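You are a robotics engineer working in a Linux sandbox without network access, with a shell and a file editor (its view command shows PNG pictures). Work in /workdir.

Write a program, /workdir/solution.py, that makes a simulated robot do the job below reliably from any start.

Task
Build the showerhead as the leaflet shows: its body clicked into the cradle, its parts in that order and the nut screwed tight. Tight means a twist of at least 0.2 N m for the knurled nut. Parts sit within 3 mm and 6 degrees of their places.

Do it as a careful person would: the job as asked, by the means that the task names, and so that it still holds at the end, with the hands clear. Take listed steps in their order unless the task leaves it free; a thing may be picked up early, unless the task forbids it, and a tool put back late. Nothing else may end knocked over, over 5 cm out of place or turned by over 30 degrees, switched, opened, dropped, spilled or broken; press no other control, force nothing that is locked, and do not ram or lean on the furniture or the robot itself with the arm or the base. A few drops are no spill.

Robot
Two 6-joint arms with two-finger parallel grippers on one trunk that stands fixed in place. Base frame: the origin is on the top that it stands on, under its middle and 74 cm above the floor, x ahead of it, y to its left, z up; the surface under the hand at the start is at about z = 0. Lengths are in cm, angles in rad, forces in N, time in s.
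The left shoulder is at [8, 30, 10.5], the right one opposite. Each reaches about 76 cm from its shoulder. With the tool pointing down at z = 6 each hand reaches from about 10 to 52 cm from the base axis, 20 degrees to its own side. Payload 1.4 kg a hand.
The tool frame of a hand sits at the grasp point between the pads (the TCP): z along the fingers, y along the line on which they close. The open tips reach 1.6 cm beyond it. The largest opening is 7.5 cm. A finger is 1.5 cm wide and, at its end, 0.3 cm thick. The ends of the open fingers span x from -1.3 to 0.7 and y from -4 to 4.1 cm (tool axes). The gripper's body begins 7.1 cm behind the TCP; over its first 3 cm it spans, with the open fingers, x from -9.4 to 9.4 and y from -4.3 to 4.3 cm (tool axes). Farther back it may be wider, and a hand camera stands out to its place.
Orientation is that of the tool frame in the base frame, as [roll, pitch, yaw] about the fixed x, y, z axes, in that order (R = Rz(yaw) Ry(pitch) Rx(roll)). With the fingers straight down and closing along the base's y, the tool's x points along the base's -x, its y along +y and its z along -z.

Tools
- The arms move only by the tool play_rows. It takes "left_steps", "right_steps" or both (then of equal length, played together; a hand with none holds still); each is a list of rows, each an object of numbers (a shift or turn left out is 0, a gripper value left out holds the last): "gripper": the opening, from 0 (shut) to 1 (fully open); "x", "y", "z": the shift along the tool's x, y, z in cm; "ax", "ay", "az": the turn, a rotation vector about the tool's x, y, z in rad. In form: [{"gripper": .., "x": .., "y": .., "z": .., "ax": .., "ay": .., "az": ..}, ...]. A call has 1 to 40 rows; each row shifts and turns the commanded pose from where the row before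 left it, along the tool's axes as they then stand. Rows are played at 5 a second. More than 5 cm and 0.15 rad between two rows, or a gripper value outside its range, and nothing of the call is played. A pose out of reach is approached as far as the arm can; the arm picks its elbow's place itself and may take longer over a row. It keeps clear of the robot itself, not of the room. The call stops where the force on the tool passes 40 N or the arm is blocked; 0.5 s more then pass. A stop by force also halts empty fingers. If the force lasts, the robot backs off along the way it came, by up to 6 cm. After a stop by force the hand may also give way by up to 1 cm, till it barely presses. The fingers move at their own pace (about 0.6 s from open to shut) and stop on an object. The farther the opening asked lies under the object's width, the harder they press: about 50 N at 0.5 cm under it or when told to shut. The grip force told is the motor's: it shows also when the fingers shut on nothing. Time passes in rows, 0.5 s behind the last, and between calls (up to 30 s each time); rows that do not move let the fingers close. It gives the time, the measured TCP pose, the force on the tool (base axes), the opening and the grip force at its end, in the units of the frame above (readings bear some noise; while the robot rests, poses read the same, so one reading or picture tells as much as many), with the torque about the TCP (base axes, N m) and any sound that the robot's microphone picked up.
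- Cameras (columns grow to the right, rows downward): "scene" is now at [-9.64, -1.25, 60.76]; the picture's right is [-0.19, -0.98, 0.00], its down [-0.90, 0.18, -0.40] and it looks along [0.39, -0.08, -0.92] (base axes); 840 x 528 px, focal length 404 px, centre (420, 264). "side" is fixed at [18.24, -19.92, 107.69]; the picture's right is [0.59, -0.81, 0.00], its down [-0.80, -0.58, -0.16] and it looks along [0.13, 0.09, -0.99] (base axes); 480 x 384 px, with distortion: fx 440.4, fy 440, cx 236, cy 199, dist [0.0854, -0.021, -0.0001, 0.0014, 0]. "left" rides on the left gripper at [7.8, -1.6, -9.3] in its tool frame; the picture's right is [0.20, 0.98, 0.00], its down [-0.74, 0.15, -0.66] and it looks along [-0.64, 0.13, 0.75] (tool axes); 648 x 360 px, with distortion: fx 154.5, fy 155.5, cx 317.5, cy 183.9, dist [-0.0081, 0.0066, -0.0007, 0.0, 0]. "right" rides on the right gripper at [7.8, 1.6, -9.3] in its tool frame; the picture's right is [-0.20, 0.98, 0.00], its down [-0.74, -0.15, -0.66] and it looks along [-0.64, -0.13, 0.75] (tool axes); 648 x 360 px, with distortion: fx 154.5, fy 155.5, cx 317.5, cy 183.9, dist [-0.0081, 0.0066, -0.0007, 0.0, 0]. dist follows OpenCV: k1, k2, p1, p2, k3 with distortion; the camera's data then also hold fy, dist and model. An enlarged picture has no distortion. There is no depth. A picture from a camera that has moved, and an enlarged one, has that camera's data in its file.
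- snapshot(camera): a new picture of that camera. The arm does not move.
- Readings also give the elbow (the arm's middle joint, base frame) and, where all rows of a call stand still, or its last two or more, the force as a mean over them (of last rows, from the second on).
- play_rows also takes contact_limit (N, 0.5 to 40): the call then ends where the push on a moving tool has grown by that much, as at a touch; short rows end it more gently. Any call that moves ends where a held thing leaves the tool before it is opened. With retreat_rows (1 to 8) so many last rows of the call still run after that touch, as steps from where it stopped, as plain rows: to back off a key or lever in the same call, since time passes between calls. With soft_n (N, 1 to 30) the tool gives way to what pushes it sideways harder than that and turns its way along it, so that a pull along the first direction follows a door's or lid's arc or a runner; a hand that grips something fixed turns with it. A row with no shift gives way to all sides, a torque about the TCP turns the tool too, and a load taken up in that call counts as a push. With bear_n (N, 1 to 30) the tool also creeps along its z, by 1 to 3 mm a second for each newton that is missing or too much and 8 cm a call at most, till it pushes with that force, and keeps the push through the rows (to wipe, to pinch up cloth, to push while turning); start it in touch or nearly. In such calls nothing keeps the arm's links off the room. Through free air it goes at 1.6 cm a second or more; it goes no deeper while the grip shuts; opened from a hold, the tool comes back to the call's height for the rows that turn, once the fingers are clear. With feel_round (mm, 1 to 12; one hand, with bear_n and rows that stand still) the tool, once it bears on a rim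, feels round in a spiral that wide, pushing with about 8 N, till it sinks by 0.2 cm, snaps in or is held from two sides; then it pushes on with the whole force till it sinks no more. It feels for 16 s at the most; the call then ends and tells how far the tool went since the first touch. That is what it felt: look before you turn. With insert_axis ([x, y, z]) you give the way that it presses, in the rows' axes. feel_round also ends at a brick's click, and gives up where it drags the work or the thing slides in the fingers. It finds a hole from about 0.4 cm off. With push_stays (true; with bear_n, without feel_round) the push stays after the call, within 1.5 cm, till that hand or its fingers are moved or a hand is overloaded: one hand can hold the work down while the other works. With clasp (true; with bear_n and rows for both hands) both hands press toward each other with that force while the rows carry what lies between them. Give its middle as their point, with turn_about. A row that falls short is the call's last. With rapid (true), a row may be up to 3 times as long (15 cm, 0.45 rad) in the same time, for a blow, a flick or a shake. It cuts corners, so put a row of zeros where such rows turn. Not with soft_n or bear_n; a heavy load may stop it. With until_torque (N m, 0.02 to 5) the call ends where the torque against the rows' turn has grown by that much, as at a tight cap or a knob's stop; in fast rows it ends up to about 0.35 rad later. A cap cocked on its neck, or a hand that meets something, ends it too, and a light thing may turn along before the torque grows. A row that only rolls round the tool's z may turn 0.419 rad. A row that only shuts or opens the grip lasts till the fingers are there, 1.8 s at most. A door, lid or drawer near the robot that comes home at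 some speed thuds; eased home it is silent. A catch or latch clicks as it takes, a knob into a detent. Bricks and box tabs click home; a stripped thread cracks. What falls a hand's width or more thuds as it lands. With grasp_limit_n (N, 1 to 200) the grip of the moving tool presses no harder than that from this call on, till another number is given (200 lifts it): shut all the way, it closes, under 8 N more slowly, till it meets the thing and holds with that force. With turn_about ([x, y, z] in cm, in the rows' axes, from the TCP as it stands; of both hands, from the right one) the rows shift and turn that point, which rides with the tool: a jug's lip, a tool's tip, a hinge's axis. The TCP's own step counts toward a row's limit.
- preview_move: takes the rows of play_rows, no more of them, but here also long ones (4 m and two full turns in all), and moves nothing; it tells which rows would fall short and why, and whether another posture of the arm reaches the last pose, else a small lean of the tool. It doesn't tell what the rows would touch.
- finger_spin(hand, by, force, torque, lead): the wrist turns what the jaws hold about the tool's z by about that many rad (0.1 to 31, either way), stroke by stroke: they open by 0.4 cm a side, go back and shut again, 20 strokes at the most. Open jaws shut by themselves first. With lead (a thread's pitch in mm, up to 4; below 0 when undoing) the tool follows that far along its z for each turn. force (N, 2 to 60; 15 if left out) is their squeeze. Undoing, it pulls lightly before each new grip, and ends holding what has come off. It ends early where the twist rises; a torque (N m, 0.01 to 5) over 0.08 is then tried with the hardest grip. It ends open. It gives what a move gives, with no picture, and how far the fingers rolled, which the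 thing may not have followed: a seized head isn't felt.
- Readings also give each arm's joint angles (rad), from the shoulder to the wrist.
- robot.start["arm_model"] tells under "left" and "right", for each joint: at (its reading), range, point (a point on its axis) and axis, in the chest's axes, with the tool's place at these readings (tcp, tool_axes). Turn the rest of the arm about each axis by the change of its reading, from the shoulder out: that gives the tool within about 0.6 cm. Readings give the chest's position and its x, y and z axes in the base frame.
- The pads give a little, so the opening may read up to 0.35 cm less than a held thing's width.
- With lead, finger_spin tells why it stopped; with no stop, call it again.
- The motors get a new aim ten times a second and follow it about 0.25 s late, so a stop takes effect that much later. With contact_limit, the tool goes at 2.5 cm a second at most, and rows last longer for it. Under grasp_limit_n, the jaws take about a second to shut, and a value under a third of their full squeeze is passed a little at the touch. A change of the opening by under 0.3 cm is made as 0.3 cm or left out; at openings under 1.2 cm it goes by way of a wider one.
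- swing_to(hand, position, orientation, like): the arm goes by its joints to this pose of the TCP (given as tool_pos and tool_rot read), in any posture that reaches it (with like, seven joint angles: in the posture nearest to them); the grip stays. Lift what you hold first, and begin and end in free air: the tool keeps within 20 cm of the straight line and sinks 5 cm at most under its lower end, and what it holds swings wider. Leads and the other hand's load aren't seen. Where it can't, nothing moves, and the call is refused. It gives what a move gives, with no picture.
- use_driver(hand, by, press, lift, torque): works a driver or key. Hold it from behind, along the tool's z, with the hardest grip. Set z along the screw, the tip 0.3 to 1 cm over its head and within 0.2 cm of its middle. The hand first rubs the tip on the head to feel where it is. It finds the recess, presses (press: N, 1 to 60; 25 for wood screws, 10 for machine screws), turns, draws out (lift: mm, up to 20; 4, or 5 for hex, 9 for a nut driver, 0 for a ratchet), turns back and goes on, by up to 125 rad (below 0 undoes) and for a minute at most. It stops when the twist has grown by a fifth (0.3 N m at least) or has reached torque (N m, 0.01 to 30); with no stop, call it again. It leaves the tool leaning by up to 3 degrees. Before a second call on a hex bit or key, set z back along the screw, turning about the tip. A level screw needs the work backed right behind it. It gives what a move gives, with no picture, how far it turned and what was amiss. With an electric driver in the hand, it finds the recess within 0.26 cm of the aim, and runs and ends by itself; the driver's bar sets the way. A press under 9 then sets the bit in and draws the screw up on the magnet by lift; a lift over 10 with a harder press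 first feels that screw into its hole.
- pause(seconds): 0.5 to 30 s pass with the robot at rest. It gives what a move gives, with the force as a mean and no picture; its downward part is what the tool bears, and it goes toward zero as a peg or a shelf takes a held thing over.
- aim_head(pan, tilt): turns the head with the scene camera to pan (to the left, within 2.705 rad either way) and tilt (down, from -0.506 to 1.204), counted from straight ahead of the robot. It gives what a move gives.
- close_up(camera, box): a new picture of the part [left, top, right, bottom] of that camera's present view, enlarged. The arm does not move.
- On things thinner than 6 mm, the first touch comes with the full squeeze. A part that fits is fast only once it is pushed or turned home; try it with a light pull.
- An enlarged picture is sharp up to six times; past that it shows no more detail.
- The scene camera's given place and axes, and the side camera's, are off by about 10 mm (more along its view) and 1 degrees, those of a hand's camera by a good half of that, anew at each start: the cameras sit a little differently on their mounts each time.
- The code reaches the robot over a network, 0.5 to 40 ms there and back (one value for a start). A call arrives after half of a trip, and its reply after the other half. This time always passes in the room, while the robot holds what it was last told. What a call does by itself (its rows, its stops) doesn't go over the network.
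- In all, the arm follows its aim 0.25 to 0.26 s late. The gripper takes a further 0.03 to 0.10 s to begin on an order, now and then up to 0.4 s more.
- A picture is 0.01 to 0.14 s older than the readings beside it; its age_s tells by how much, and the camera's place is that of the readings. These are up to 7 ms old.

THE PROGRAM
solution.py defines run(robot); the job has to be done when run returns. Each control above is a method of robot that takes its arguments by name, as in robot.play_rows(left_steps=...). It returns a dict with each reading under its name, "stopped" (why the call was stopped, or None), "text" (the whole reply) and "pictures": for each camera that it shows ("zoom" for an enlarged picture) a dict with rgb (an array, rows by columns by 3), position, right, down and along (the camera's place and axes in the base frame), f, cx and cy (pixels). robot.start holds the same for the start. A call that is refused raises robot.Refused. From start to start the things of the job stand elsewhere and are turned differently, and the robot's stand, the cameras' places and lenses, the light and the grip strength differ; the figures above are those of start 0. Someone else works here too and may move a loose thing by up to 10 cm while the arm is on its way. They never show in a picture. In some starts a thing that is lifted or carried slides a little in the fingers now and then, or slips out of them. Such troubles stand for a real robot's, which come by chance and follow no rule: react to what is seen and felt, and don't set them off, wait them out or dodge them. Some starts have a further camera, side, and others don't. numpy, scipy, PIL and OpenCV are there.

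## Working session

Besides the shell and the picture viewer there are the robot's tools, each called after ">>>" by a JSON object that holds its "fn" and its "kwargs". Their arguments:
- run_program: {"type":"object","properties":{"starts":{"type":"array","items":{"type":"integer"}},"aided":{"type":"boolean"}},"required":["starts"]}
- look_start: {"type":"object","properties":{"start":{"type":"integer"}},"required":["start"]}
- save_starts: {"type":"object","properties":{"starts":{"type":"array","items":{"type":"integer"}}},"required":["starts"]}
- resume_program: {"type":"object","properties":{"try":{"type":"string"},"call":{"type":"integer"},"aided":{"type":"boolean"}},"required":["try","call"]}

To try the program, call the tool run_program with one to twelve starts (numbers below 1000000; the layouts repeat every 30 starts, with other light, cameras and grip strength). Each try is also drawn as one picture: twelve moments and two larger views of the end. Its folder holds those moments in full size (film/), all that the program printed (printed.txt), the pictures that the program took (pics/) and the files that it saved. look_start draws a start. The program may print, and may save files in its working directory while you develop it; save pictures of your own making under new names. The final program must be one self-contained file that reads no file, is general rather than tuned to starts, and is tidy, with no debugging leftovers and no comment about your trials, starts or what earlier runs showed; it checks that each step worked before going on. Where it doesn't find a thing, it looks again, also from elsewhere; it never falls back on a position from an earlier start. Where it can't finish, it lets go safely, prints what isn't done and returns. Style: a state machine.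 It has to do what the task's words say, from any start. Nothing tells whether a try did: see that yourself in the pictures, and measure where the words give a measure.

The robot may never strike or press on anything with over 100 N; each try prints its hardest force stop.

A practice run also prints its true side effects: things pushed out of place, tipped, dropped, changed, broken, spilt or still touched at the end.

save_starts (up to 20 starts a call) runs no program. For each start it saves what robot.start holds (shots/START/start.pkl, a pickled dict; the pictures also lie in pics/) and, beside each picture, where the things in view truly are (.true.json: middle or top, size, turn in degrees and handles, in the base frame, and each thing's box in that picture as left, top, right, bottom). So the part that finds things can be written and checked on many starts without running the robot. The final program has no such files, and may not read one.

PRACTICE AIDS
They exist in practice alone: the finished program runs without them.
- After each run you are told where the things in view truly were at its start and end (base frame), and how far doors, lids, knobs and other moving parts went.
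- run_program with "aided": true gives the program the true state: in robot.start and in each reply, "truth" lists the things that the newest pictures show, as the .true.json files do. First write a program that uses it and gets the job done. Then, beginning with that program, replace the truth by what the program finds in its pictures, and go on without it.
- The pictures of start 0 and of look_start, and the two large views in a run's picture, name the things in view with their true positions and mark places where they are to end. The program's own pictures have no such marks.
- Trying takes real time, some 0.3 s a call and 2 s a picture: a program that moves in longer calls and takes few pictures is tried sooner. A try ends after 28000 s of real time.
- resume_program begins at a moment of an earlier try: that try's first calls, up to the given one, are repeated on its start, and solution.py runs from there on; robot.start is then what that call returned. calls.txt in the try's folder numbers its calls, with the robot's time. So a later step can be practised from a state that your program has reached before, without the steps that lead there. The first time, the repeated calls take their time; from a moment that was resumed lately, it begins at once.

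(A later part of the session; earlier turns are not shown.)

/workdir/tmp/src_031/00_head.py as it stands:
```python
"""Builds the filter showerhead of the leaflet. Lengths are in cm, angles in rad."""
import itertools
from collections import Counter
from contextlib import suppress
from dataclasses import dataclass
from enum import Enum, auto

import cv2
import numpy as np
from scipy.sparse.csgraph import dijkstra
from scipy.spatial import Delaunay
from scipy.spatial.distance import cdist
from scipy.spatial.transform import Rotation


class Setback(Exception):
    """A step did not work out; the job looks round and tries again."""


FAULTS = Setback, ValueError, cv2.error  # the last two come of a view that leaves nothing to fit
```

```bash
cd /workdir; wc -l src/*.py; cat src/80_job.py
```

```text
   23 src/00_head.py
  103 src/10_geometry.py
   97 src/20_kinematics.py
  129 src/30_things.py
  216 src/40_vision.py
  252 src/50_room.py
  185 src/60_arm.py
  185 src/65_cameras.py
  240 src/70_survey.py
  194 src/75_holds.py
  461 src/80_job.py
 2085 total
# ----------------------------------------------------------------- the job

class State(Enum):
    SURVEY = auto()  # find the cradle, the leaflet's stand and the wall
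    CALIBRATE = auto()  # learn each arm's errors from views of the cradle
    LOCATE = auto()  # find the next part
    CHOOSE = auto()  # choose an arm and a grip for it
    FETCH = auto()  # draw the body nearer if it lies out of reach
    PICK = auto()
    SET_DOWN = auto()  # put it on the bench, to take it anew
    SEAT = auto()  # lower the body between the cradle's pegs
    CLICK = auto()  # press it in
    THREAD = auto()  # put a part on the spindle
    PRESS = auto()  # press it home and feel its height
    START_NUT = auto()  # get the nut's thread to catch
    SCREW = auto()
    RECOVER = auto()
    FINISH = auto()
    DONE = auto()


class Job:
    """The state machine. Each state's method does its step, checks it and names the next state."""

    ROUNDS = 12  # times that a state may be entered for one part
    HARDEST_PUSH = 32  # N
    NUT_START, NUT_LEAD, FIRST_TURN = 8.0, 0.0175, 1.2  # height of its foot, cm to the radian, rad
    TIGHT = 0.32  # N m beyond the twist that the free nut and the wrist's friction take

    def __init__(self, robot):
        self.rig = Rig(robot)
        self.room = Room(self.rig.arms)
        self.survey, self.holds = Survey(self.rig, self.room), Holds(self.room)
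        self.cameras = {}
        self.todo = list(STEPS)
        self.hold = self.spot = self.first_look = None
        self.held = self.threaded = False
        self.turned = 0.0
        self.visits = Counter()

    def run(self):
        state = State.SURVEY
        while state is not State.DONE:
            self.visits[self.part, state] += 1
            if self.visits[self.part, state] > self.ROUNDS:
                state = State.FINISH
            try:
                self.mind_clutter()
                state = getattr(self, "on_" + state.name.lower())()
            except FAULTS as fault:
                print(f"{self.part.name}, {state.name.lower()}: {fault}")
                state = State.RECOVER

    @property
    def part(self):
        return self.todo[0] if self.todo else NUT

    @property
    def arm(self):
        return self.hold.arm

    @property
    def camera(self):
        return self.cameras[self.arm]

    @property
    def cradle(self):
        return self.room.places[CRADLE]

    # Helpers

    def mind_clutter(self):
        """Tells the room how high a loose part can stand."""
        tallest = BODY if self.part is BODY and not self.held else PLATE
        self.room.clutter = tallest.height + (0.1 if self.survey.fallen is None else 3.0)

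    def take_up(self, hold, doing):
        """Goes on with this hold; the arm that worked before makes way."""
        if not np.isfinite(hold.cost):
            raise Setback(f"no arm can {doing}")
        if self.hold and self.arm is not hold.arm:
            self.survey.park(self.arm)
        self.hold = hold

    def go(self, tool):
        load = [placed(inv(self.hold.grip), balls) for balls in balls_of(self.part)] if self.held else []
        self.arm.travel(self.room.route(self.arm, self.arm.true_inverse(tool), load))

    def part_pose(self):
        """Where the held part is, or the point that the fingers are meant for."""
        return self.arm.pose @ inv(self.hold.grip)

    def height(self):
        return apply(inv(self.hold.place), self.part_pose()[:3, 3])[2]

    def fingers_full(self):
        return -0.6 < self.arm.opening - self.part.width < 0.3 and self.arm.squeeze > 0.7

    def regard_grip(self):
        """Checks that the part is in the fingers and measures how it sits there."""
        part = self.part
        if not self.fingers_full():
            raise Setback("the fingers do not hold it")
        view = self.camera.look_round(self.part_pose(), part.radius + 1.5, part.height)
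        (self.regard_small if part in (SEAL, NUT) else self.regard_large)(view, self.arm.pose @ pose(p=PAD))
        return view

    def regard_large(self, view, pads):
        """A large outline tells the whole pose, even after a slide or a swing about the pads."""
        fit = view.fit(self.part, self.part_pose(), (0.08, 0.08, 0.05, 0.01, 0.03, 0), 0.3, pads)
        for swing in (0, 0.25, -0.25):
            slid = view.fit(self.part, pads @ pose(ry(swing)) @ inv(pads) @ self.part_pose(),
                            (0.4, 0.1, 0.3, 0.02, 0.12, 0), 0.7, pads)
            if slid.share > fit.share + 0.12:
                fit = slid
        if fit.share > 0.4:
            self.hold.grip = inv(fit.pose) @ self.arm.pose

    def regard_small(self, view, pads):
        """A small, half hidden outline tells only the shift between the pads, and whether it has slid."""
        fit = view.fit(self.part, self.part_pose(), (0.25, 0.1, 0, 0, 0, 0), 0.45, pads)
        along, across, _ = (fit.pose - self.part_pose())[:3, 3] @ pads[:3, :3]
        if self.first_look is None and fit.share > 0.45:
            self.first_look = along
        if self.first_look is not None:
            if fit.share < 0.25 or abs(along - self.first_look) > 0.25:
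                raise Setback("it has slid in the fingers")
            self.hold.grip = self.hold.grip @ shift(y=-across)

    def true_up(self):
        """Shifts the hold's place to where the hand camera has the cradle from here."""
        hidden = [(BODY, self.room.places.get(BODY)), (self.part, self.part_pose() if self.held else None)]
        seen = self.camera.cradle_here(
            self.cradle, [placed(T, balls) for part, T in hidden if T is not None for balls in balls_of(part)])
        self.hold.place = seen @ flat(0, 0, heading(inv(seen) @ self.hold.place))

    def line_up(self, above, height):
        """Carries the held part over the cradle and centres it at a height."""
        costs, frames = self.holds.at_work(self.arm, self.part, [self.hold.grip])
        if not np.isfinite(costs[0]):
            return False
        self.hold.place = frames[0]
        self.go(self.hold.tool(above))
        self.regard_grip()
        self.true_up()
        self.arm.line(self.hold.tool(height + 0.4), 0.4)
        for tolerance in (0.1, 0.05):
            self.arm.settle(self.hold.tool(height), tolerance)
            self.regard_grip()
            self.true_up()
        self.arm.settle(self.hold.tool(height), 0.06)
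        return True

    def push_down(self, most, home):
        """Pushes harder for as long as nothing gives, till home(height) tells that the part is
        there. Gives the last height, less what the push bends the arm."""
        force = 4
        for _ in range(20):
            before = self.height()
            self.arm.bear(self.hold.tool(), force)
            height = self.height() + 0.009 * (force - 4)
            force += 4 * (before - self.height() < 0.2)
            if home(height) or force > most:
                break
        return height

    def let_go(self, gap, rise_to):
        self.arm.relax()
        self.arm.grip(self.part.width + gap)
        self.held = False
        self.arm.rise(rise_to - self.height())

    def reach_over(self, hold, doing, opening, height):
        """Brings an empty hand over the spindle."""
        self.take_up(hold, doing)
        self.arm.grip(opening)
        self.go(hold.tool(height))
        self.true_up()

    def spindle_shows_through(self, view):
        """Whether the spindle's tip stands free in the seal, behind the seal's near wall."""
        seal = self.part_pose()[:3, 3]
        wall = seal + 0.85 * unit((view.camera[:3, 3] - seal) * (1, 1, 0)) + np.outer((0.25, 0.4, 0.55), UP)
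        tip = apply(self.hold.place, ring(0.15, SPINDLE_TIP))
        return min(view.tinted(tip, "wood", 1).mean(), view.tinted(wall, "dark", 1).mean()) > 0.3

    def fitting(self):
        """The state that puts the held part in."""
        return {BODY: State.SEAT, NUT: State.START_NUT}.get(self.part, State.THREAD)

    def next_part(self):
        self.todo.pop(0)
        self.threaded, self.survey.fallen = False, None
        self.holds.mishaps.clear()
        return State.LOCATE if self.todo else State.FINISH

    # States

    def on_survey(self):
        for arm in self.rig.arms:
            arm.sync()
        self.survey.find_cradle()
        self.survey.find_leaflet()
        return State.CALIBRATE

    def on_calibrate(self):
        for arm in self.rig.arms:
            if arm not in self.cameras:
                self.cameras[arm] = HandCamera(self.rig, arm)
            self.survey.park(arm)
        self.survey.search(self.todo)
        for arm in self.rig.arms:
            self.survey.park(arm)
        self.holds.arms = [arm for arm, camera in self.cameras.items() if self.survey.calibrate(camera)]
        if not self.holds.arms:
            raise Setback("no hand camera sees the cradle well")
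        return State.LOCATE

    def on_locate(self):
        if self.survey.locate(self.part, [self.cameras[arm] for arm in self.holds.arms]):
            return State.CHOOSE
        if self.visits[self.part, State.THREAD] and not self.visits[self.part, State.PRESS]:
            return State.PRESS  # it may have slipped onto the spindle
        raise Setback("it is not in sight")

    def on_choose(self):
        hold, self.spot = self.holds.choose(self.part, self.room.places[self.part])
        if self.part is BODY and not np.isfinite(hold.cost):
            return State.FETCH
        self.take_up(hold, "take it")
        return State.PICK

    def on_fetch(self):
        place = self.room.places[BODY]
        hold, pull = self.holds.hook(place)
        self.take_up(hold, "reach it")
        arm = self.arm
        arm.grip(HOOK_OPENING)
        self.go(hold.tool(3.0))
        sureness, seen = self.survey.examine(self.camera, BODY, place)
        if sureness > 0.5:
            hold.place[:3, 3] = seen[:3, 3]
        arm.settle(hold.tool(2.0), 0.2, 4)
        arm.line(hold.tool(), 0.4)
        arm.line(shift(*pull) @ hold.tool(), 0.5)
        arm.rise(4.0)
        self.room.places[BODY] = shift(*pull) @ place
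        self.survey.park(arm)
        del self.room.places[BODY]
        return State.LOCATE

    def on_pick(self):
        part, hold, arm = self.part, self.hold, self.arm
        arm.grip(open_for(part))
        self.go(hold.tool(lift_of(part)))
        sureness, seen = self.survey.examine(self.camera, part, hold.place)
        if sureness < 0.5:
            if not self.survey.relocate(self.camera, part, hold.place):
                raise Setback("the hand camera does not find it")
            return State.CHOOSE
        if part is BODY:
            sureness, aimed = self.survey.aim_handle(self.camera, seen, 0.5)
            seen = aimed if sureness > 0.75 else seen
        hold.place = self.room.places[part] = seen
        if part is self.survey.fallen and np.isinf(self.holds.costs(arm, hold.tool()[None, None], open_for(part), [part])):
            return State.CHOOSE
        arm.line(hold.tool(1.5))
        arm.settle(hold.tool(1.2), 0.15)
        sureness, seen = self.survey.examine(self.camera, part, hold.place)
        if sureness > 0.5:
            hold.place = seen
        arm.line(hold.tool(), 0.4)
        arm.settle(hold.tool(), 0.08, 4)
        view = self.camera.look_round(hold.place, part.radius + 1.5, part.height)
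        fit = view.fit(part, hold.place, (0.2, 0.2, 0.15, 0, 0, 0), 0.4)
        if fit.share > 0.55:
            hold.place = fit.pose
        self.room.places[part], self.first_look = hold.place, None
        arm.grip(part.width - 0.3 if part is SEAL else 0, part.squeeze)
        off_centre = apply(inv(arm.pose), hold.place[:3, 3])[1]
        hold.grip = inv(hold.place) @ arm.pose @ shift(y=off_centre)
        self.regard_grip()
        self.held, self.survey.fallen = True, None
        del self.room.places[part]
        off_seat = unnudge(inv(self.cradle @ shift(z=BODY.seat)) @ hold.place)
        if part is BODY and norm(off_seat[:3]) < 0.8 and norm(off_seat[3:]) < 0.05:
            return State.CLICK
        arm.line(hold.tool(lift_of(part)), 0.6)
        self.regard_grip()
        return self.fitting() if self.spot is None else State.SET_DOWN

    def on_set_down(self):
        part, hold = self.part, self.hold
        if self.spot is None:
            takers = [(self.arm, hold.grip[None], np.zeros(1), hold.place[None])]
            self.spot = self.holds.via(part, self.part_pose(), takers)[1]
            if self.spot is None:
                raise Setback("there is no place to put it down")
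        hold.place = self.holds.on_bench(self.arm, part, [hold.grip], self.spot)[1][0]
        self.spot = None
        self.go(hold.tool(lift_of(part)))
        self.arm.line(hold.tool(-0.15), 0.5)
        self.room.places[part] = hold.place
        self.let_go(1.4, lift_of(part))
        return State.CHOOSE

    def on_seat(self):
        """On the way down the hand is steered against the drift that the body's weight gives it."""
        hold, drift = self.hold, np.zeros(2)
        if not self.line_up(6.0, 5.3):
            return State.SET_DOWN
        self.rig.clicked = False
        for z in np.linspace(5.0, 2.2, 8):
            self.arm.line(shift(*-drift) @ hold.tool(z), 0.25)
            drift = np.clip(drift + 0.6 * (self.part_pose() - hold.place)[:2, 3], -0.6, 0.6)
        if self.height() > 2.7:
            raise Setback("it hangs on the pegs")
        self.arm.line(shift(*-drift) @ hold.tool(BODY.seat + 0.1), 0.3)
        return State.CLICK

    def on_click(self):
        self.hold.place = shift(z=-self.hold.place[2, 3]) @ self.hold.place
        height = self.push_down(self.HARDEST_PUSH, lambda _: self.rig.clicked)
        if not self.rig.clicked or height > BODY.seat + 0.5:
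            raise Setback("it did not click into the cradle")
        self.room.places[BODY] = self.cradle @ shift(z=BODY.seat)
        self.let_go(2.0, 6.0)
        return self.next_part()

    def on_thread(self):
        part, hold, arm = self.part, self.hold, self.arm
        if not self.line_up(SPINDLE_TIP + 1.8, SPINDLE_TIP + 0.45):
            return State.SET_DOWN
        arm.line(hold.tool(SPINDLE_TIP - 1.1), 0.25)
        view = self.regard_grip()
        if self.height() > SPINDLE_TIP - 0.4 or part is SEAL and not self.spindle_shows_through(view):
            raise Setback("it did not go onto the spindle")
        heights = np.arange(7.0, part.seat + 0.1, -0.1)
        gaps = self.room.clearance(arm, arm.true_inverse(np.array([hold.tool(z) for z in heights])),
                                   part.width + 0.6, self.room.obstacles(arm))
        self.threaded = True
        arm.line(hold.tool(heights[max(np.cumprod(gaps > 0.12).sum() - 1, 0)]), 0.4)
        self.let_go(1.2 if part is SEAL else 0.6, SPINDLE_TIP + 1.5)
        return State.PRESS

    def on_press(self):
        top = self.part.seat + self.part.height
        self.reach_over(self.holds.presser(self.part, self.arm), "press it", PRESS_OPENING, SPINDLE_TIP + 1.5)
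        hold, arm = self.hold, self.arm
        arm.settle(hold.tool(SPINDLE_TIP + 0.7), 0.1)
        for z in np.linspace(SPINDLE_TIP, top, 2 + int(SPINDLE_TIP - top))[1:]:
            arm.line(hold.tool(z), 0.4)
            if self.height() > z + 0.45:
                break
        felt = self.push_down(self.HARDEST_PUSH, lambda height: height < top + 0.1) - top
        arm.relax()
        arm.rise(SPINDLE_TIP + 1.5 - self.height())
        self.threaded = felt > -0.4
        if not self.threaded or felt > 0.3:
            raise Setback(f"its top is {felt:+.1f} cm off its place")
        return self.next_part()

    def on_start_nut(self):
        hold, arm, over = self.hold, self.arm, SPINDLE_TIP + 0.45
        if not self.line_up(SPINDLE_TIP + 1.8, over):
            return State.SET_DOWN
        centred = hold.place
        for offset in (0, 0.15, -0.15):
            if offset:
                hold.place = centred @ shift(x=offset)
                arm.line(hold.tool(over + 0.3))
                arm.settle(hold.tool(over))
            arm.line(hold.tool(self.NUT_START - 0.2), 0.2)
            hold.place = hold.place @ flat(0, 0, -self.FIRST_TURN)
            arm.line(hold.tool(self.NUT_START - 0.3))
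            before = self.height()
            arm.bear(hold.tool(), -5)
            if self.height() < before + 0.45:
                self.threaded, self.turned = True, self.FIRST_TURN
                self.let_go(1.2, SPINDLE_TIP + 1.5)
                return State.SCREW
        raise Setback("its thread does not catch")

    def on_screw(self):
        hold, stroke = self.holds.screwer()
        self.reach_over(hold, "turn the nut", NUT.width + 1.2, SPINDLE_TIP + 1.0)
        arm, start, twists = self.arm, hold.place, [0.1]
        thread = (self.NUT_START - NUT.seat) / self.NUT_LEAD
        while self.turned < 1.5 * thread:
            foot = max(NUT.seat, self.NUT_START - self.NUT_LEAD * self.turned)
            hold.place = start
            arm.line(hold.tool(foot), turn_step=0.13)
            arm.settle(hold.tool(foot), 0.1, 4)
            arm.grip(0, NUT.squeeze)
            self.threaded = self.fingers_full()
            if not self.threaded:
                raise Setback("it is not on the spindle")
            angle = twist = 0.0
            while angle < stroke - 0.05 and twist < self.TIGHT:
                step = min(stroke - angle, 1.0 if self.turned < 0.75 * thread else 0.2 if twist < 0.1 else 0.08)
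                angle, self.turned = angle + step, self.turned + step
                hold.place = start @ flat(0, 0, -angle)
                arm.line(hold.tool(foot - 0.05), turn_step=0.12)
                twist = arm.twist - max(np.median(twists), 0.1)
                twists.append(arm.twist)
            arm.relax()
            arm.grip(NUT.width + 1.2)
            if twist >= self.TIGHT:
                if self.turned < 0.7 * thread:
                    raise Setback("it binds before it is home")
                arm.rise(SPINDLE_TIP + 1.5 - self.height())
                return self.next_part()
        raise Setback("it does not come tight")

    def on_recover(self):
        """Frees the hand and finds out from where to go on."""
        if not len(self.room.bench):
            return State.SURVEY
        if not self.holds.arms:
            return State.CALIBRATE
        if not self.hold:
            return State.LOCATE
        arm = self.arm
        self.holds.mishaps += [(arm, arm.pose), (arm, self.hold.tool())]
        arm.relax()
        if self.held and not self.fingers_full() and not self.threaded:
            self.survey.fallen = self.part
        self.held = self.held and self.fingers_full() and not self.threaded
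        self.mind_clutter()
        if not self.held:
            arm.grip(arm.opening + 0.6)
        over_work = norm(arm.pose[:2, 3] - self.cradle[:2, 3]) < 7
        arm.rise(max(12.0 * over_work, 10.0 * (self.part is BODY), self.room.clutter + 3.5) - arm.pose[2, 3])
        if self.held:
            again = self.part not in (SEAL, NUT) and self.visits[self.part, State.RECOVER] % 2
            return self.fitting() if again else State.SET_DOWN
        if self.threaded:
            return State.SCREW if self.part is NUT else State.PRESS
        self.survey.park(arm)
        return State.LOCATE

    def on_finish(self):
        """Puts down what is still held, takes the hands away and tells how far the job got."""
        if self.held:
            with suppress(*FAULTS):
                self.on_set_down()
        if self.held:
            with suppress(*FAULTS):
                self.hold.place = self.part_pose()
                self.push_down(4, lambda _: False)
                self.let_go(1.2, self.height() + 6.0)
        if len(self.room.bench):
            for arm in self.rig.arms:
                with suppress(*FAULTS):
                    self.survey.park(arm)
        print("not done: " + ", ".join(part.name for part in self.todo) if self.todo else "the showerhead is built")
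        return State.DONE


def run(robot):
    Job(robot).run()
```

```bash
cd /workdir; cat src/00_head.py src/10_geometry.py src/20_kinematics.py src/30_things.py src/40_vision.py
```

```text
"""Builds the filter showerhead of the leaflet. Lengths are in cm, angles in rad."""
import itertools
import re
from collections import Counter
from contextlib import suppress
from dataclasses import dataclass
from enum import Enum, auto

import cv2
import numpy as np
from scipy.sparse.csgraph import dijkstra
from scipy.spatial import Delaunay
from scipy.spatial.distance import cdist
from scipy.spatial.transform import Rotation


class Setback(Exception):
    """A step did not work out; the job looks round and tries again."""


FAULTS = Setback, ValueError, cv2.error  # the last two come of a view that leaves nothing to fit


# ---------------------------------------------------------------- geometry

PI = np.pi
UP = np.array([0.0, 0.0, 1.0])
DOWN = np.diag([-1.0, 1.0, -1.0])  # tool axes with the fingers pointing down


def axis_turn(axis, angle):
    """Rotation(s) about a coordinate axis; angle may be an array."""
    angle = np.asarray(angle, float)
    i, j = (axis + 1) % 3, (axis + 2) % 3
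    R = np.zeros(angle.shape + (3, 3))
    R[..., axis, axis] = 1
    R[..., i, i] = R[..., j, j] = np.cos(angle)
    R[..., j, i] = np.sin(angle)
    R[..., i, j] = -R[..., j, i]
    return R


def rx(angle):
    return axis_turn(0, angle)


def ry(angle):
    return axis_turn(1, angle)


def rz(angle):
    return axis_turn(2, angle)


def rot(vector):
    return cv2.Rodrigues(np.array(vector, float))[0]


def rotvec(R):
    return Rotation.from_matrix(R).as_rotvec()


def pose(R=np.eye(3), p=(0, 0, 0)):
    R, p = np.asarray(R, float), np.asarray(p, float)
    T = np.zeros(np.broadcast_shapes(R.shape[:-2], p.shape[:-1]) + (4, 4))
    T[..., :3, :3], T[..., :3, 3], T[..., 3, 3] = R, p, 1
    return T


def shift(x=0.0, y=0.0, z=0.0):
    return pose(p=(x, y, z))


def nudge(x):
    """The small motion given by a shift and a rotation vector."""
    return pose(rot(x[3:6]), x[:3])


def unnudge(T):
    return np.concatenate([T[..., :3, 3], rotvec(T[..., :3, :3])], -1)


def inv(T):
    R = np.swapaxes(T[..., :3, :3], -1, -2)
    return pose(R, -(R @ T[..., :3, 3:])[..., 0])


def apply(T, points):
    return np.asarray(points, float) @ np.swapaxes(T[..., :3, :3], -1, -2) + (
        T[..., None, :3, 3] if T.ndim > 2 else T[:3, 3])


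def norm(v):
    return np.linalg.norm(v, axis=-1)


def unit(v):
    return v / np.maximum(norm(v), 1e-9)[..., None]


def wrap(angle):
    return (angle + PI) % (2 * PI) - PI


def heading(T):
    return np.arctan2(T[1, 0], T[0, 0])


def flat(x, y, yaw=0.0, z=0.0):
    return pose(rz(yaw), (x, y, z))


def ring(radius, z=0.0, count=12):
    a = np.arange(count) * 2 * PI / count
    return np.c_[radius * np.cos(a), radius * np.sin(a), np.full(count, z)]


def corners(lo, hi):
    return np.array(list(itertools.product(*zip(lo, hi))), float)


def jacobian(f, x, step=1e-5):
    y = f(x)
    return y, np.stack([(f(x + step * e) - y) / step for e in np.eye(len(x))], -1)


# -------------------------------------------------------------- kinematics

class Kinematics:
    """One arm. Its six joint angles are counted from the pose with the upper
    arm upright, the forearm ahead and the fingers down.

    The nominal model matches the robot's readings. The true model adds the
    errors that are learnt from the hand camera: a shifted base, joint offsets,
    the camera's seat, play in the gears and the wrist's sag.
    """

    SHOULDER, UPPER, FORE, DROP = 2.0, 26.41, np.array([24.5, 0.0, 6.0]), 7.4
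    WRIST_TO_TCP = np.array([4.4, 0.0, 16.625])
    BASE, OFFSET, SEAT, PLAY, SAG = (slice(0, 6), slice(6, 12), slice(12, 18),
                                     slice(18, 24), slice(24, 26))
    PRIOR = np.r_[np.zeros(18), np.radians([.16, .03, .03, .04, .1, .05]), .007, .015]
    SPREAD = np.r_[[.7] * 3, .02, .02, .001, .02, .02, .025, .04, .03, .03,
                   [.45] * 3, [.009] * 3, [.0006] * 6, .004, .004]

    def __init__(self, hand, start):
        model = start["arm_model"][hand]
        self.hand = hand
        self.side = 1 if hand == "left" else -1
        self.origin = np.r_[model["point"][0][:2], model["point"][1][2] + start["chest position"][2]]
        ends = np.array([self.from_reading(q) for q in np.array(model["range"]).T])
        self.lo, self.hi = ends.min(0), ends.max(0)
        self.errors = self.PRIOR.copy()

    def read_pose(self, reply):
        R = Rotation.from_euler("xyz", reply[self.hand + "_tool_rot"]).as_matrix()
        return pose(R, reply[self.hand + "_tool_pos"])

    def from_reading(self, q):
        s = self.side
        return np.array([-s * q[0], q[1], q[3] - PI / 2, q[4] - PI / 2, s * (q[5] - PI / 2), s * q[6]])

    def chain(self, a):
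        """Shoulder, elbow, forearm end, wrist and tool pose for joint angles a."""
        R = rz(a[..., 0])
        shoulder = self.origin + R[..., 0] * self.SHOULDER
        R = R @ ry(a[..., 1])
        elbow = shoulder + R[..., 2] * self.UPPER
        R = R @ ry(a[..., 2])
        end = elbow + R @ self.FORE
        R = R @ ry(a[..., 3])
        wrist = end - R[..., 2] * self.DROP
        R = R @ rx(a[..., 4]) @ rz(a[..., 5]) @ DOWN
        return shoulder, elbow, end, wrist, pose(R, wrist + R @ self.WRIST_TO_TCP)

    def forward(self, a):
        return self.chain(a)[-1]

    def inverse(self, T):
        """Joint angles for nominal tool pose(s) T; NaN where out of reach."""
        R = T[..., :3, :3]
        w = T[..., :3, 3] - R @ self.WRIST_TO_TCP - self.origin
        swivel = np.arctan2(w[..., 1], w[..., 0])
        M = rz(-swivel) @ R @ DOWN
        pitch = np.arctan2(M[..., 0, 2], M[..., 2, 2])
        r = norm(w[..., :2]) - self.SHOULDER + self.DROP * np.sin(pitch)
        z = w[..., 2] + self.DROP * np.cos(pitch)
        upper, fore = self.UPPER, norm(self.FORE)
        c = (r * r + z * z - upper ** 2 - fore ** 2) / (2 * upper * fore)
        bend = np.arccos(np.where(abs(c) < 1, c, np.nan))
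        lift = np.arctan2(r, z) - np.arctan2(fore * np.sin(bend), upper + fore * c)
        elbow = bend - np.arctan2(self.FORE[0], self.FORE[2])
        return np.stack([swivel, lift, elbow, pitch - lift - elbow,
                         np.arcsin(np.clip(-M[..., 1, 2], -1, 1)),
                         np.arctan2(M[..., 1, 0], M[..., 1, 1])], -1)

    def room(self, a):
        """How far the joints are from their ends, the elbow from straight and the wrist from the base."""
        bend = a[..., 2] + np.arctan2(self.FORE[0], self.FORE[2])
        ahead = ((self.chain(a)[3] - self.origin) * rz(a[..., 0])[..., 0]).sum(-1)
        spare = np.min([np.minimum(a - self.lo, self.hi - a).min(-1), bend - 0.12, (ahead - 4) / 20], 0)
        return np.nan_to_num(spare, nan=-1.0)

    def _base(self, errors):
        return pose(p=self.origin) @ nudge(errors[self.BASE]) @ pose(p=-self.origin)

    def _bias(self, a, errors):
        pitch = a[..., 1:4].sum(-1)
        bias = np.zeros_like(a) + errors[self.OFFSET]
        bias[..., 3] -= errors[self.SAG][0] * 1.5 * np.sin(pitch)
        bias[..., 4] -= errors[self.SAG][1] * 0.7 * np.cos(pitch) * np.sin(a[..., 4])
        return bias

    def true_pose(self, a, slack=0.0, errors=None):
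        """Where the tool really is; slack is each gear's side of its play, -1 to 1."""
        errors = self.errors if errors is None else errors
        return self._base(errors) @ self.forward(a + self._bias(a, errors) + slack * errors[self.PLAY])

    def true_inverse(self, T):
        a = self.inverse(inv(self._base(self.errors)) @ T)
        return a - self._bias(a, self.errors)


# ------------------------------------------------------------------ things
# A thing's frame has its origin under the spindle's axis, at the thing's foot.
# For the body and the cradle, x runs along the handle.

def patch(x0, x1, y0, y1, step=0.25):
    x, y = np.meshgrid(np.arange(x0, x1 + 1e-6, step), np.arange(y0, y1 + 1e-6, step))
    return np.c_[x.ravel(), y.ravel()]


def annulus(inner, outer):
    points = patch(-6.5, 6.5, -6.5, 6.5)
    return points[(norm(points) >= inner) & (norm(points) <= outer)]


def round_outline(eye, profile, tint, count=72):
    """Outline of a turned shape seen from eye: points, tangents, outward normals."""
    radius, z = np.array(profile).T
    out = ring(1.0, count=count)
    widest = np.arctan2(radius - (out @ eye)[:, None], eye[2] - z).argmax(1)
    return out * radius[widest, None] + z[widest, None] * UP, np.cross(UP, out), out, tint


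def rod_outline(eye, a, b, radius, out, tint, count=12):
    """The side of a rod (or rounded edge) from a to b that faces roughly along out."""
    points = np.linspace(a, b, count)
    along = np.tile(unit(np.subtract(b, a)), (count, 1))
    normal = unit(np.cross(points - eye, along))
    normal *= np.sign(normal @ out)[:, None]
    return points + radius * normal, along, normal, tint


@dataclass(frozen=True)
class Part:
    """A round part that goes on the spindle."""
    name: str
    tint: str
    profile: tuple  # radius and height of the circles that bound its tinted surface
    radius: float
    height: float
    seat: float  # height of its foot over the bench once it is in place
    width: float  # where the pads take it
    pad: float  # height of the pads over its foot
    squeeze: float  # N

    def layers(self):
        radius, z = np.array(self.profile).T
        return [(z.max(), self.tint, annulus(0.3 * radius.max(), 0.9 * radius.max())),
                (self.height / 2, "bench", annulus(self.radius + 0.5, self.radius + 1.2))]

    def outline(self, eye):
        return [round_outline(eye, self.profile, self.tint)]


class Body(Part):
    """The cup with its handle. It is held by its spindle."""
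    RIM, TIP, HANDLE = 5.05, 7.0, (4.7, 19.9, 1.3, 1.3)  # handle: from, to, height, radius

    def layers(self):
        return [(self.RIM, "metal", annulus(0, 4.2)), (self.RIM, "bench", annulus(5.2, 6.2)),
                (self.TIP - 1.0, "gold", annulus(0, 0.3))]

    def outline(self, eye):
        across = np.cross(UP, eye)
        return super().outline(eye) + [
            rod_outline(eye, (0, 0, low), (0, 0, high), radius, side * across, "gold", 8)
            for low, high, radius in ((1.5, 5.0, 0.49), (5.5, 6.7, 0.4)) for side in (-1, 1)]


class Cradle:
    """A wooden board with four pegs round the cup and two blocks for the handle."""
    name = "cradle"
    LO, HI, ROUNDING = np.array([-5.99, -5.535, 0]), np.array([19.07, 5.535, 1.21]), (0.2, 0.16)
    MIDDLE, PEG, PEG_TOP = 6.54, 3.8, 4.0

    def layers(self):
        (x0, y0, _), (x1, y1, z) = self.LO, self.HI
        around = patch(x0 - 2, x1 + 2, y0 - 2, y1 + 2, 0.5)
        outside = (abs(around - (self.MIDDLE, 0)) > (self.HI - self.LO)[:2] / 2 + 0.7).any(1)
        return [(z, "wood", patch(x0, x1, y0, y1, 0.5)), (z / 2, "bench", around[outside])]

    def outline(self, eye):
        sides = []
        for axis, (sign, bound) in itertools.product((0, 1), ((-1, self.LO), (1, self.HI))):
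            top = sign * (eye[axis] - bound[axis]) < 0
            radius = self.ROUNDING[int(top)]
            ends = np.array([self.LO + 0.6, self.HI - 0.6])
            ends[:, axis] = bound[axis] - sign * radius
            ends[:, 2] = self.HI[2] - radius if top else radius
            out = sign * np.eye(3)[axis] + (UP if top else -UP)
            sides.append(rod_outline(eye, *ends, radius, out, "wood", (20, 40)[axis]))
        return sides


class Leaflet:
    """A slanted sheet on a stand. It faces along -y."""
    name = "leaflet"
    HALF, FRONT, BACK, TOP = 21.0, -9.65, 9.65, (3.75, 26.5)

    def face(self, x, z):
        return np.array([x, self.FRONT + (self.TOP[0] - self.FRONT) * z / self.TOP[1], z])

    def layers(self):
        rows = [(z, "paper", patch(-20.5, 20.5, *[self.face(0, z)[1]] * 2)) for z in (1.0, 6.0)]
        ends = patch(22, 24, self.FRONT - 1, self.FRONT + 1)
        return rows + [(0.0, "bench", patch(-20.5, 20.5, self.FRONT - 2, self.FRONT - 1)),
                       (0.0, "bench", np.r_[ends, ends * (-1, 1)])]

    def outline(self, eye):
        return [rod_outline(eye, self.face(-20, 0.1), self.face(20, 0.1), 0, -UP, "paper", 40)] + [
            rod_outline(eye, self.face(x, 1), self.face(x, 12), 0, (x, 0, 0), "paper")
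            for x in (-self.HALF, self.HALF)]


def disc(radius, height, chamfer=0.04):
    return (radius - chamfer, 0), (radius, chamfer), (radius, height - chamfer), (radius - chamfer, height)


CRADLE, LEAFLET = Cradle(), Leaflet()
BODY = Body("body", "metal", ((4.68, 5.05),), 4.68, 7.0, 1.2, 0.98, 4.4, 200)
STRAINER = Part("strainer", "grey", ((2.92, 0.75), (2.87, 0.8)), 2.9, 0.8, 1.9, 5.8, 0.68, 25)
FILTER = Part("filter", "grey", disc(2.92, 1.02), 2.9, 1.0, 2.7, 5.8, 0.72, 20)
CARTRIDGE = Part("cartridge", "orange", disc(2.93, 1.02), 2.9, 1.0, 3.7, 5.8, 0.72, 25)
ROTOR = Part("rotor", "blue", disc(2.82, 0.82), 2.8, 0.8, 4.7, 5.6, 0.68, 25)
SEAL = Part("seal", "dark", disc(0.91, 0.81), 0.9, 0.8, 5.5, 1.8, 0.68, 10)
PLATE = Part("plate", "grey", ((4.22, 0.22), (4.39, 0.35), (4.39, 0.4), (4.18, 0.49)), 4.35, 1.6, 5.7, 3.8, 1.35, 25)
NUT = Part("nut", "bluish", ((1.27, 1.13), (1.27, 1.29), (1.16, 1.36)), 1.4, 1.45, 7.3, 2.8, 1.05, 200)
STEPS = (BODY, STRAINER, FILTER, CARTRIDGE, ROTOR, SEAL, PLATE, NUT)


# ------------------------------------------------------------------ vision

BENCH_COLOUR, BENCH_LEVEL = np.array([0.82, 1.0, 0.90]), 165


def ramp(x, zero, one):
    return np.clip((x - zero) / (one - zero), 0, 1)


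def tint_of(rgb, tint, white):
    """How much balanced colours are of the named tint, from 0 to 1. They are clipped at white."""
    r, g, b = np.moveaxis(rgb, -1, 0)
    total = r + g + b + 30
    green, warm, red = (g - 0.6 * r - 0.4 * b) / total, (r - b) / total, (r - g) / total
    if tint == "bench":
        return ramp(green, 0.014, 0.032) * ramp(abs(warm + 0.03), 0.12, 0.07)
    if tint == "wood":
        blown = ramp(g / white, 0.93, 0.97) * ramp(r / white, 0.9, 0.94)
        return np.maximum(ramp(red, 0.01, 0.04) * ramp(warm, 0.05, 0.1), blown)
    if tint == "ground":
        return np.maximum(tint_of(rgb, "bench", white), tint_of(rgb, "wood", white))
    if tint == "orange":
        return ramp(red + np.maximum(total / white - 1.88, 0) / 7, 0.1, 0.15) * ramp(warm, 0.15, 0.2)
    if tint == "blue":
        return ramp(warm, -0.09, -0.16)
    if tint == "bluish":
        return ramp((b - g) / total, 0.025, 0.05)
    if tint == "gold":
        return ramp((g - b) / total, 0.14, 0.21) * ramp(red, 0.17, 0.13)
    neutral = ramp(green, 0.032, 0.014) * ramp(abs(warm), 0.11, 0.07)
    if tint == "dark":
        return neutral * ramp(total, 400, 300)
    others = {"metal": "gold", "paper": "wood"}
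    return np.maximum(neutral, tint_of(rgb, others[tint], white)) if tint in others else neutral


# Colour differences that mark a tint's edge whatever the shadows do.
EDGE_SIGNALS = {"wood": (1, -1, 0), "orange": (1, -1, 0), "gold": (0.5, 0.5, -1),
                "blue": (-0.5, -0.5, 1), "bluish": (-0.3, -0.7, 1)}


def white_balance(picture):
    """Channel gains that give the bench its known colour and tone down a glaring picture."""
    rgb = cv2.blur(picture["rgb"], (5, 5))[::3, ::3].reshape(-1, 3).astype(np.float32) + 1
    rgb = rgb[(rgb[:, 1] > 60) & (rgb[:, 1] < 235)]
    chroma = rgb / rgb[:, 1:2]
    bench = chroma[chroma[:, 0] + chroma[:, 2] < 1.84]
    for _ in range(3):
        colour = np.median(bench if len(bench) else [BENCH_COLOUR], 0)
        bench = chroma[norm(chroma - colour) < 0.05]
    level = np.median(np.r_[rgb[norm(chroma - colour) < 0.05, 1], BENCH_LEVEL])
    return (BENCH_COLOUR / colour * min(BENCH_LEVEL / level, 1)).astype(np.float32)


@dataclass
class Fit:
    """A thing's pose as one picture shows it."""
    pose: np.ndarray
    share: float  # of its visible outline that was found
    information: np.ndarray  # on small motions in the thing's frame, without the prior


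class View:
    """An undistorted picture and the camera's pose in the world."""

    def __init__(self, picture, camera, gains):
        self.rgb = cv2.GaussianBlur(picture["rgb"].astype(np.float32), (0, 0), 0.8) * gains
        self.camera, self.f, self.white = camera, picture["f"], 255 * gains[1]
        self.centre = np.array([picture["cx"], picture["cy"]]) - 0.5
        self.open = np.ones(self.rgb.shape[:2], np.float32)

    def project(self, points):
        local = apply(inv(self.camera), points)
        pixels = self.centre + self.f * local[..., :2] / np.maximum(local[..., 2:], 1.0)
        return np.where(local[..., 2:] > 1.0, pixels, -1e4)

    def scale(self, point):
        """Pixels to the centimetre at a point."""
        return self.f / max(apply(inv(self.camera), point)[2], 1.0)

    def sample(self, image, pixels):
        pixels = np.atleast_2d(np.clip(pixels, -1e4, 1e4).astype(np.float32))
        return cv2.remap(image, pixels.reshape(len(pixels), -1, 2), None, cv2.INTER_LINEAR).reshape(
            pixels.shape[:-1] + image.shape[2:])

    def hide(self, balls, margin=0.0):
        """Leave out what lies behind the hull of these spheres (x, y, z, radius)."""
        depth = apply(inv(self.camera), balls[:, :3])[:, 2]
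        ahead = depth > np.maximum(1.2 * balls[:, 3], 1.0)
        if ahead.any():
            radii = self.f * (balls[ahead, 3] + margin) / depth[ahead]
            rims = self.project(balls[ahead, :3])[:, None] + radii[:, None, None] * ring(1.0)[:, :2]
            cv2.fillConvexPoly(self.open, cv2.convexHull(rims.reshape(-1, 2).astype(np.int32)), 0)

    def tinted(self, points, tint, unseen=0.0):
        """The tint at world points; unseen where they are hidden or out of the picture."""
        pixels = self.project(points)
        seen = self.sample(self.open, pixels)
        return seen * tint_of(self.sample(self.rgb, pixels), tint, self.white) + (1 - seen) * unseen

    def spot(self, thing, centre, reach, yaws=(0.0,), z=0.0, count=3, ground="bench"):
        """The best matches (score, pose) of a level thing within reach of centre, on a ground of that tint."""
        layers = thing.layers()
        size = max(norm(points).max() for *_, points in layers)
        cell = 0.25 if size < 10 else 0.5
        border, half = int(size / cell) + 1, int(reach / cell)
        line = np.arange(-half - border, half + border + 1) * cell
        grid = np.stack(np.meshgrid(line + centre[0], line + centre[1], [z]), -1)[:, :, 0]
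        scores = np.ones((len(yaws),) + grid.shape[:2], np.float32)
        for height, tint, points in layers:
            tint, unseen = (ground, 0.6) if tint == "bench" else (tint, 0.1)
            layer = self.tinted(grid + height * UP, tint, unseen).astype(np.float32)
            for score, yaw in zip(scores, yaws):
                kernel = np.zeros((2 * border + 1,) * 2, np.float32)
                columns, rows = np.rint(points @ rz(yaw)[:2, :2].T / cell).astype(int).T + border
                kernel[rows, columns] = 1
                score *= cv2.filter2D(layer, -1, kernel / kernel.sum())
        inner = np.s_[border:-border, border:-border]
        grid, best, turn = grid[inner], scores.max(0)[inner], scores.argmax(0)[inner]
        matches = []
        for _ in range(count):
            at = np.unravel_index(best.argmax(), best.shape)
            matches.append((float(best[at]), flat(*grid[at][:2], yaws[turn[at]], z)))
            best[norm(grid - grid[at]) < max(size, 3.0)] = 0
        return matches

    def _seek_edges(self, pixels, normals, reach, tint):
        """How far along each normal the tint's edge lies; NaN where there is none."""
        gap, steps = 6, int(2 * reach) + 1
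        line = np.arange(-steps - gap, steps + gap + 1) / 2
        where = pixels[:, None] + line[:, None] * normals[:, None]
        colours, seen = self.sample(self.rgb, where), self.sample(self.open, where) > 0.99
        change = colours[:, gap - 1:-gap - 1] - colours[:, gap + 1:1 - gap]
        slope = change @ np.float32(EDGE_SIGNALS[tint]) if tint in EDGE_SIGNALS else norm(change)
        inside = tint_of(colours, tint, self.white)
        before, behind = inside[:, :-2 * gap], inside[:, 2 * gap:]
        worth = np.sqrt(np.maximum(slope, 0)) * before * (1.2 - behind) * (slope > 2.5) * (before > 0.4)
        worth *= seen[:, :-2 * gap] * seen[:, 2 * gap:] * np.exp(-0.5 * (line[gap:-gap] / reach) ** 2)
        peaks = worth[:, 1:-1] * (slope[:, 1:-1] >= slope[:, :-2]) * (slope[:, 1:-1] > slope[:, 2:])
        rows, at = np.arange(len(pixels)), peaks.argmax(1)
        a, b, c = (slope[rows, at + i] for i in range(3))
        offsets = (at + 1 - steps + 0.5 * (a - c) / np.minimum(a - 2 * b + c, -1e-6)) / 2
        return np.where(peaks[rows, at] > 0, offsets, np.nan), behind[rows, at + 1] < 0.6

    def fit(self, thing, guess, spread, reach, frame=None):
        """Fits a thing's outline. spread is the guess's doubt (shift and turn, in frame or
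        else in the thing's own), reach how far off (cm) the edges are first looked for."""
        frame = guess if frame is None else frame
        motion, prior = np.zeros(6), np.diag(1 / np.maximum(spread, 1e-5) ** 2)

        def moved(x):
            return frame @ nudge(x) @ inv(frame) @ guess

        for shrink in (1, 0.7, 0.45, 0.3, 0.15, 0.1):
            T = moved(motion)
            span = np.clip(reach * shrink * self.scale(T[:3, 3]), 2.5, 60)
            found = []
            for points, along, out, tint in thing.outline(apply(inv(T), self.camera[:3, 3])):
                pixels, ahead, outside = (self.project(apply(T, points + 0.01 * d)) for d in (0, along, out))
                normals = unit(ahead - pixels)[:, ::-1] * (-1, 1)
                normals *= np.sign(((outside - pixels) * normals).sum(1))[:, None]
                found.append((points, pixels, normals, *self._seek_edges(pixels, normals, span, tint)))
            points, pixels, normals, offsets, clean = map(np.concatenate, zip(*found))
            hit = np.isfinite(offsets)
            errors, J = jacobian(lambda x: ((self.project(apply(moved(x), points)) - pixels)
                                            * normals).sum(1)[hit] - offsets[hit], motion)
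            step, tolerance = np.zeros(6), max(0.6, span / 5)
            for widen in (3, 2, 1, 1, 1):
                misfit = (errors + J @ step) / (tolerance * widen)
                weighted = J.T * np.where(clean[hit], 1, 0.4) / (2 * tolerance * (1 + misfit ** 2)) ** 2
                step = -np.linalg.solve(weighted @ J + prior, weighted @ errors + prior @ motion)
            motion = motion + step
        close = abs(errors + J @ step) < max(1.2, 0.04 * self.scale(T[:3, 3]) + 0.001 * self.f)
        visible = max((self.sample(self.open, pixels) > 0.99).sum(), 0.3 * len(hit))
        return Fit(moved(motion), (close * np.where(clean[hit], 1, 0.7)).sum() / visible, weighted @ J)

    def fit_aslant(self, part, guesses):
        """Fits a part that may lie on or against something else."""
        top = shift(z=part.profile[-1][1])
        leans = [top @ pose(rot(axis)) @ inv(top) for axis in ring(0.3, count=6)]
        starts = guesses + [guesses[-1] @ lean for lean in leans]
        for reach in (1.5, 0.6):
            best = max((self.fit(part, T, [1, 1, 1, 0.15, 0.15, 0], reach, T @ top) for T in starts),
                       key=lambda fit: fit.share)
            starts = [best.pose]
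        return best

    def marks(self, T):
        """How strongly the far half of a disc's face is marked by a mesh, or by a groove in glare."""
        ways = ring(1.0, count=48)
        ways = ways[ways @ apply(inv(T), self.camera[:3, 3]) < 0]
        pixels = self.project(apply(T, np.linspace(1.15, 2.7, 70)[:, None] * ways[:, None] + 0.85 * UP))
        grey = self.sample(self.rgb, pixels).mean(-1)
        dips = 1 - (grey + 5) / (cv2.morphologyEx(grey, cv2.MORPH_CLOSE, np.ones((1, 11))) + 5)
        return np.percentile((dips * self.sample(self.open, pixels)).max(1), 60)

    def handle_yaw(self, T, turns):
        """The turn about z that lays the body's handle on its bright streak, and the score."""
        start, end, height, radius = BODY.HANDLE
        x = np.linspace(start + 2, end - 3, 16)[:, None, None]
        scores = []
        for turn in turns:
            turned = T @ flat(0, 0, turn)
            eye = apply(inv(turned), self.camera[:3, 3]) - height * UP
            slant = np.arctan2(eye[1], eye[2])
            angles = slant / 2 + np.linspace(-0.65, 0.65, 7)
            streak = radius * np.c_[0 * angles, np.sin(angles), np.cos(angles)]
            beside = np.outer([-2.4, -1.8, 1.8, 2.4], [0, np.cos(slant), -np.sin(slant)])
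            on, off = (self.tinted(apply(turned, x * (1, 0, 0) + height * UP + offsets), "grey", 0.4).mean()
                       for offsets in (streak, beside))
            scores.append(on * (1 - off))
        scores = np.array(scores)
        best = (scores > 0.93 * scores.max()) & (abs(wrap(turns - turns[scores.argmax()])) < 0.2)
        return np.angle(np.exp(1j * turns[best]).sum()), scores.max()
```

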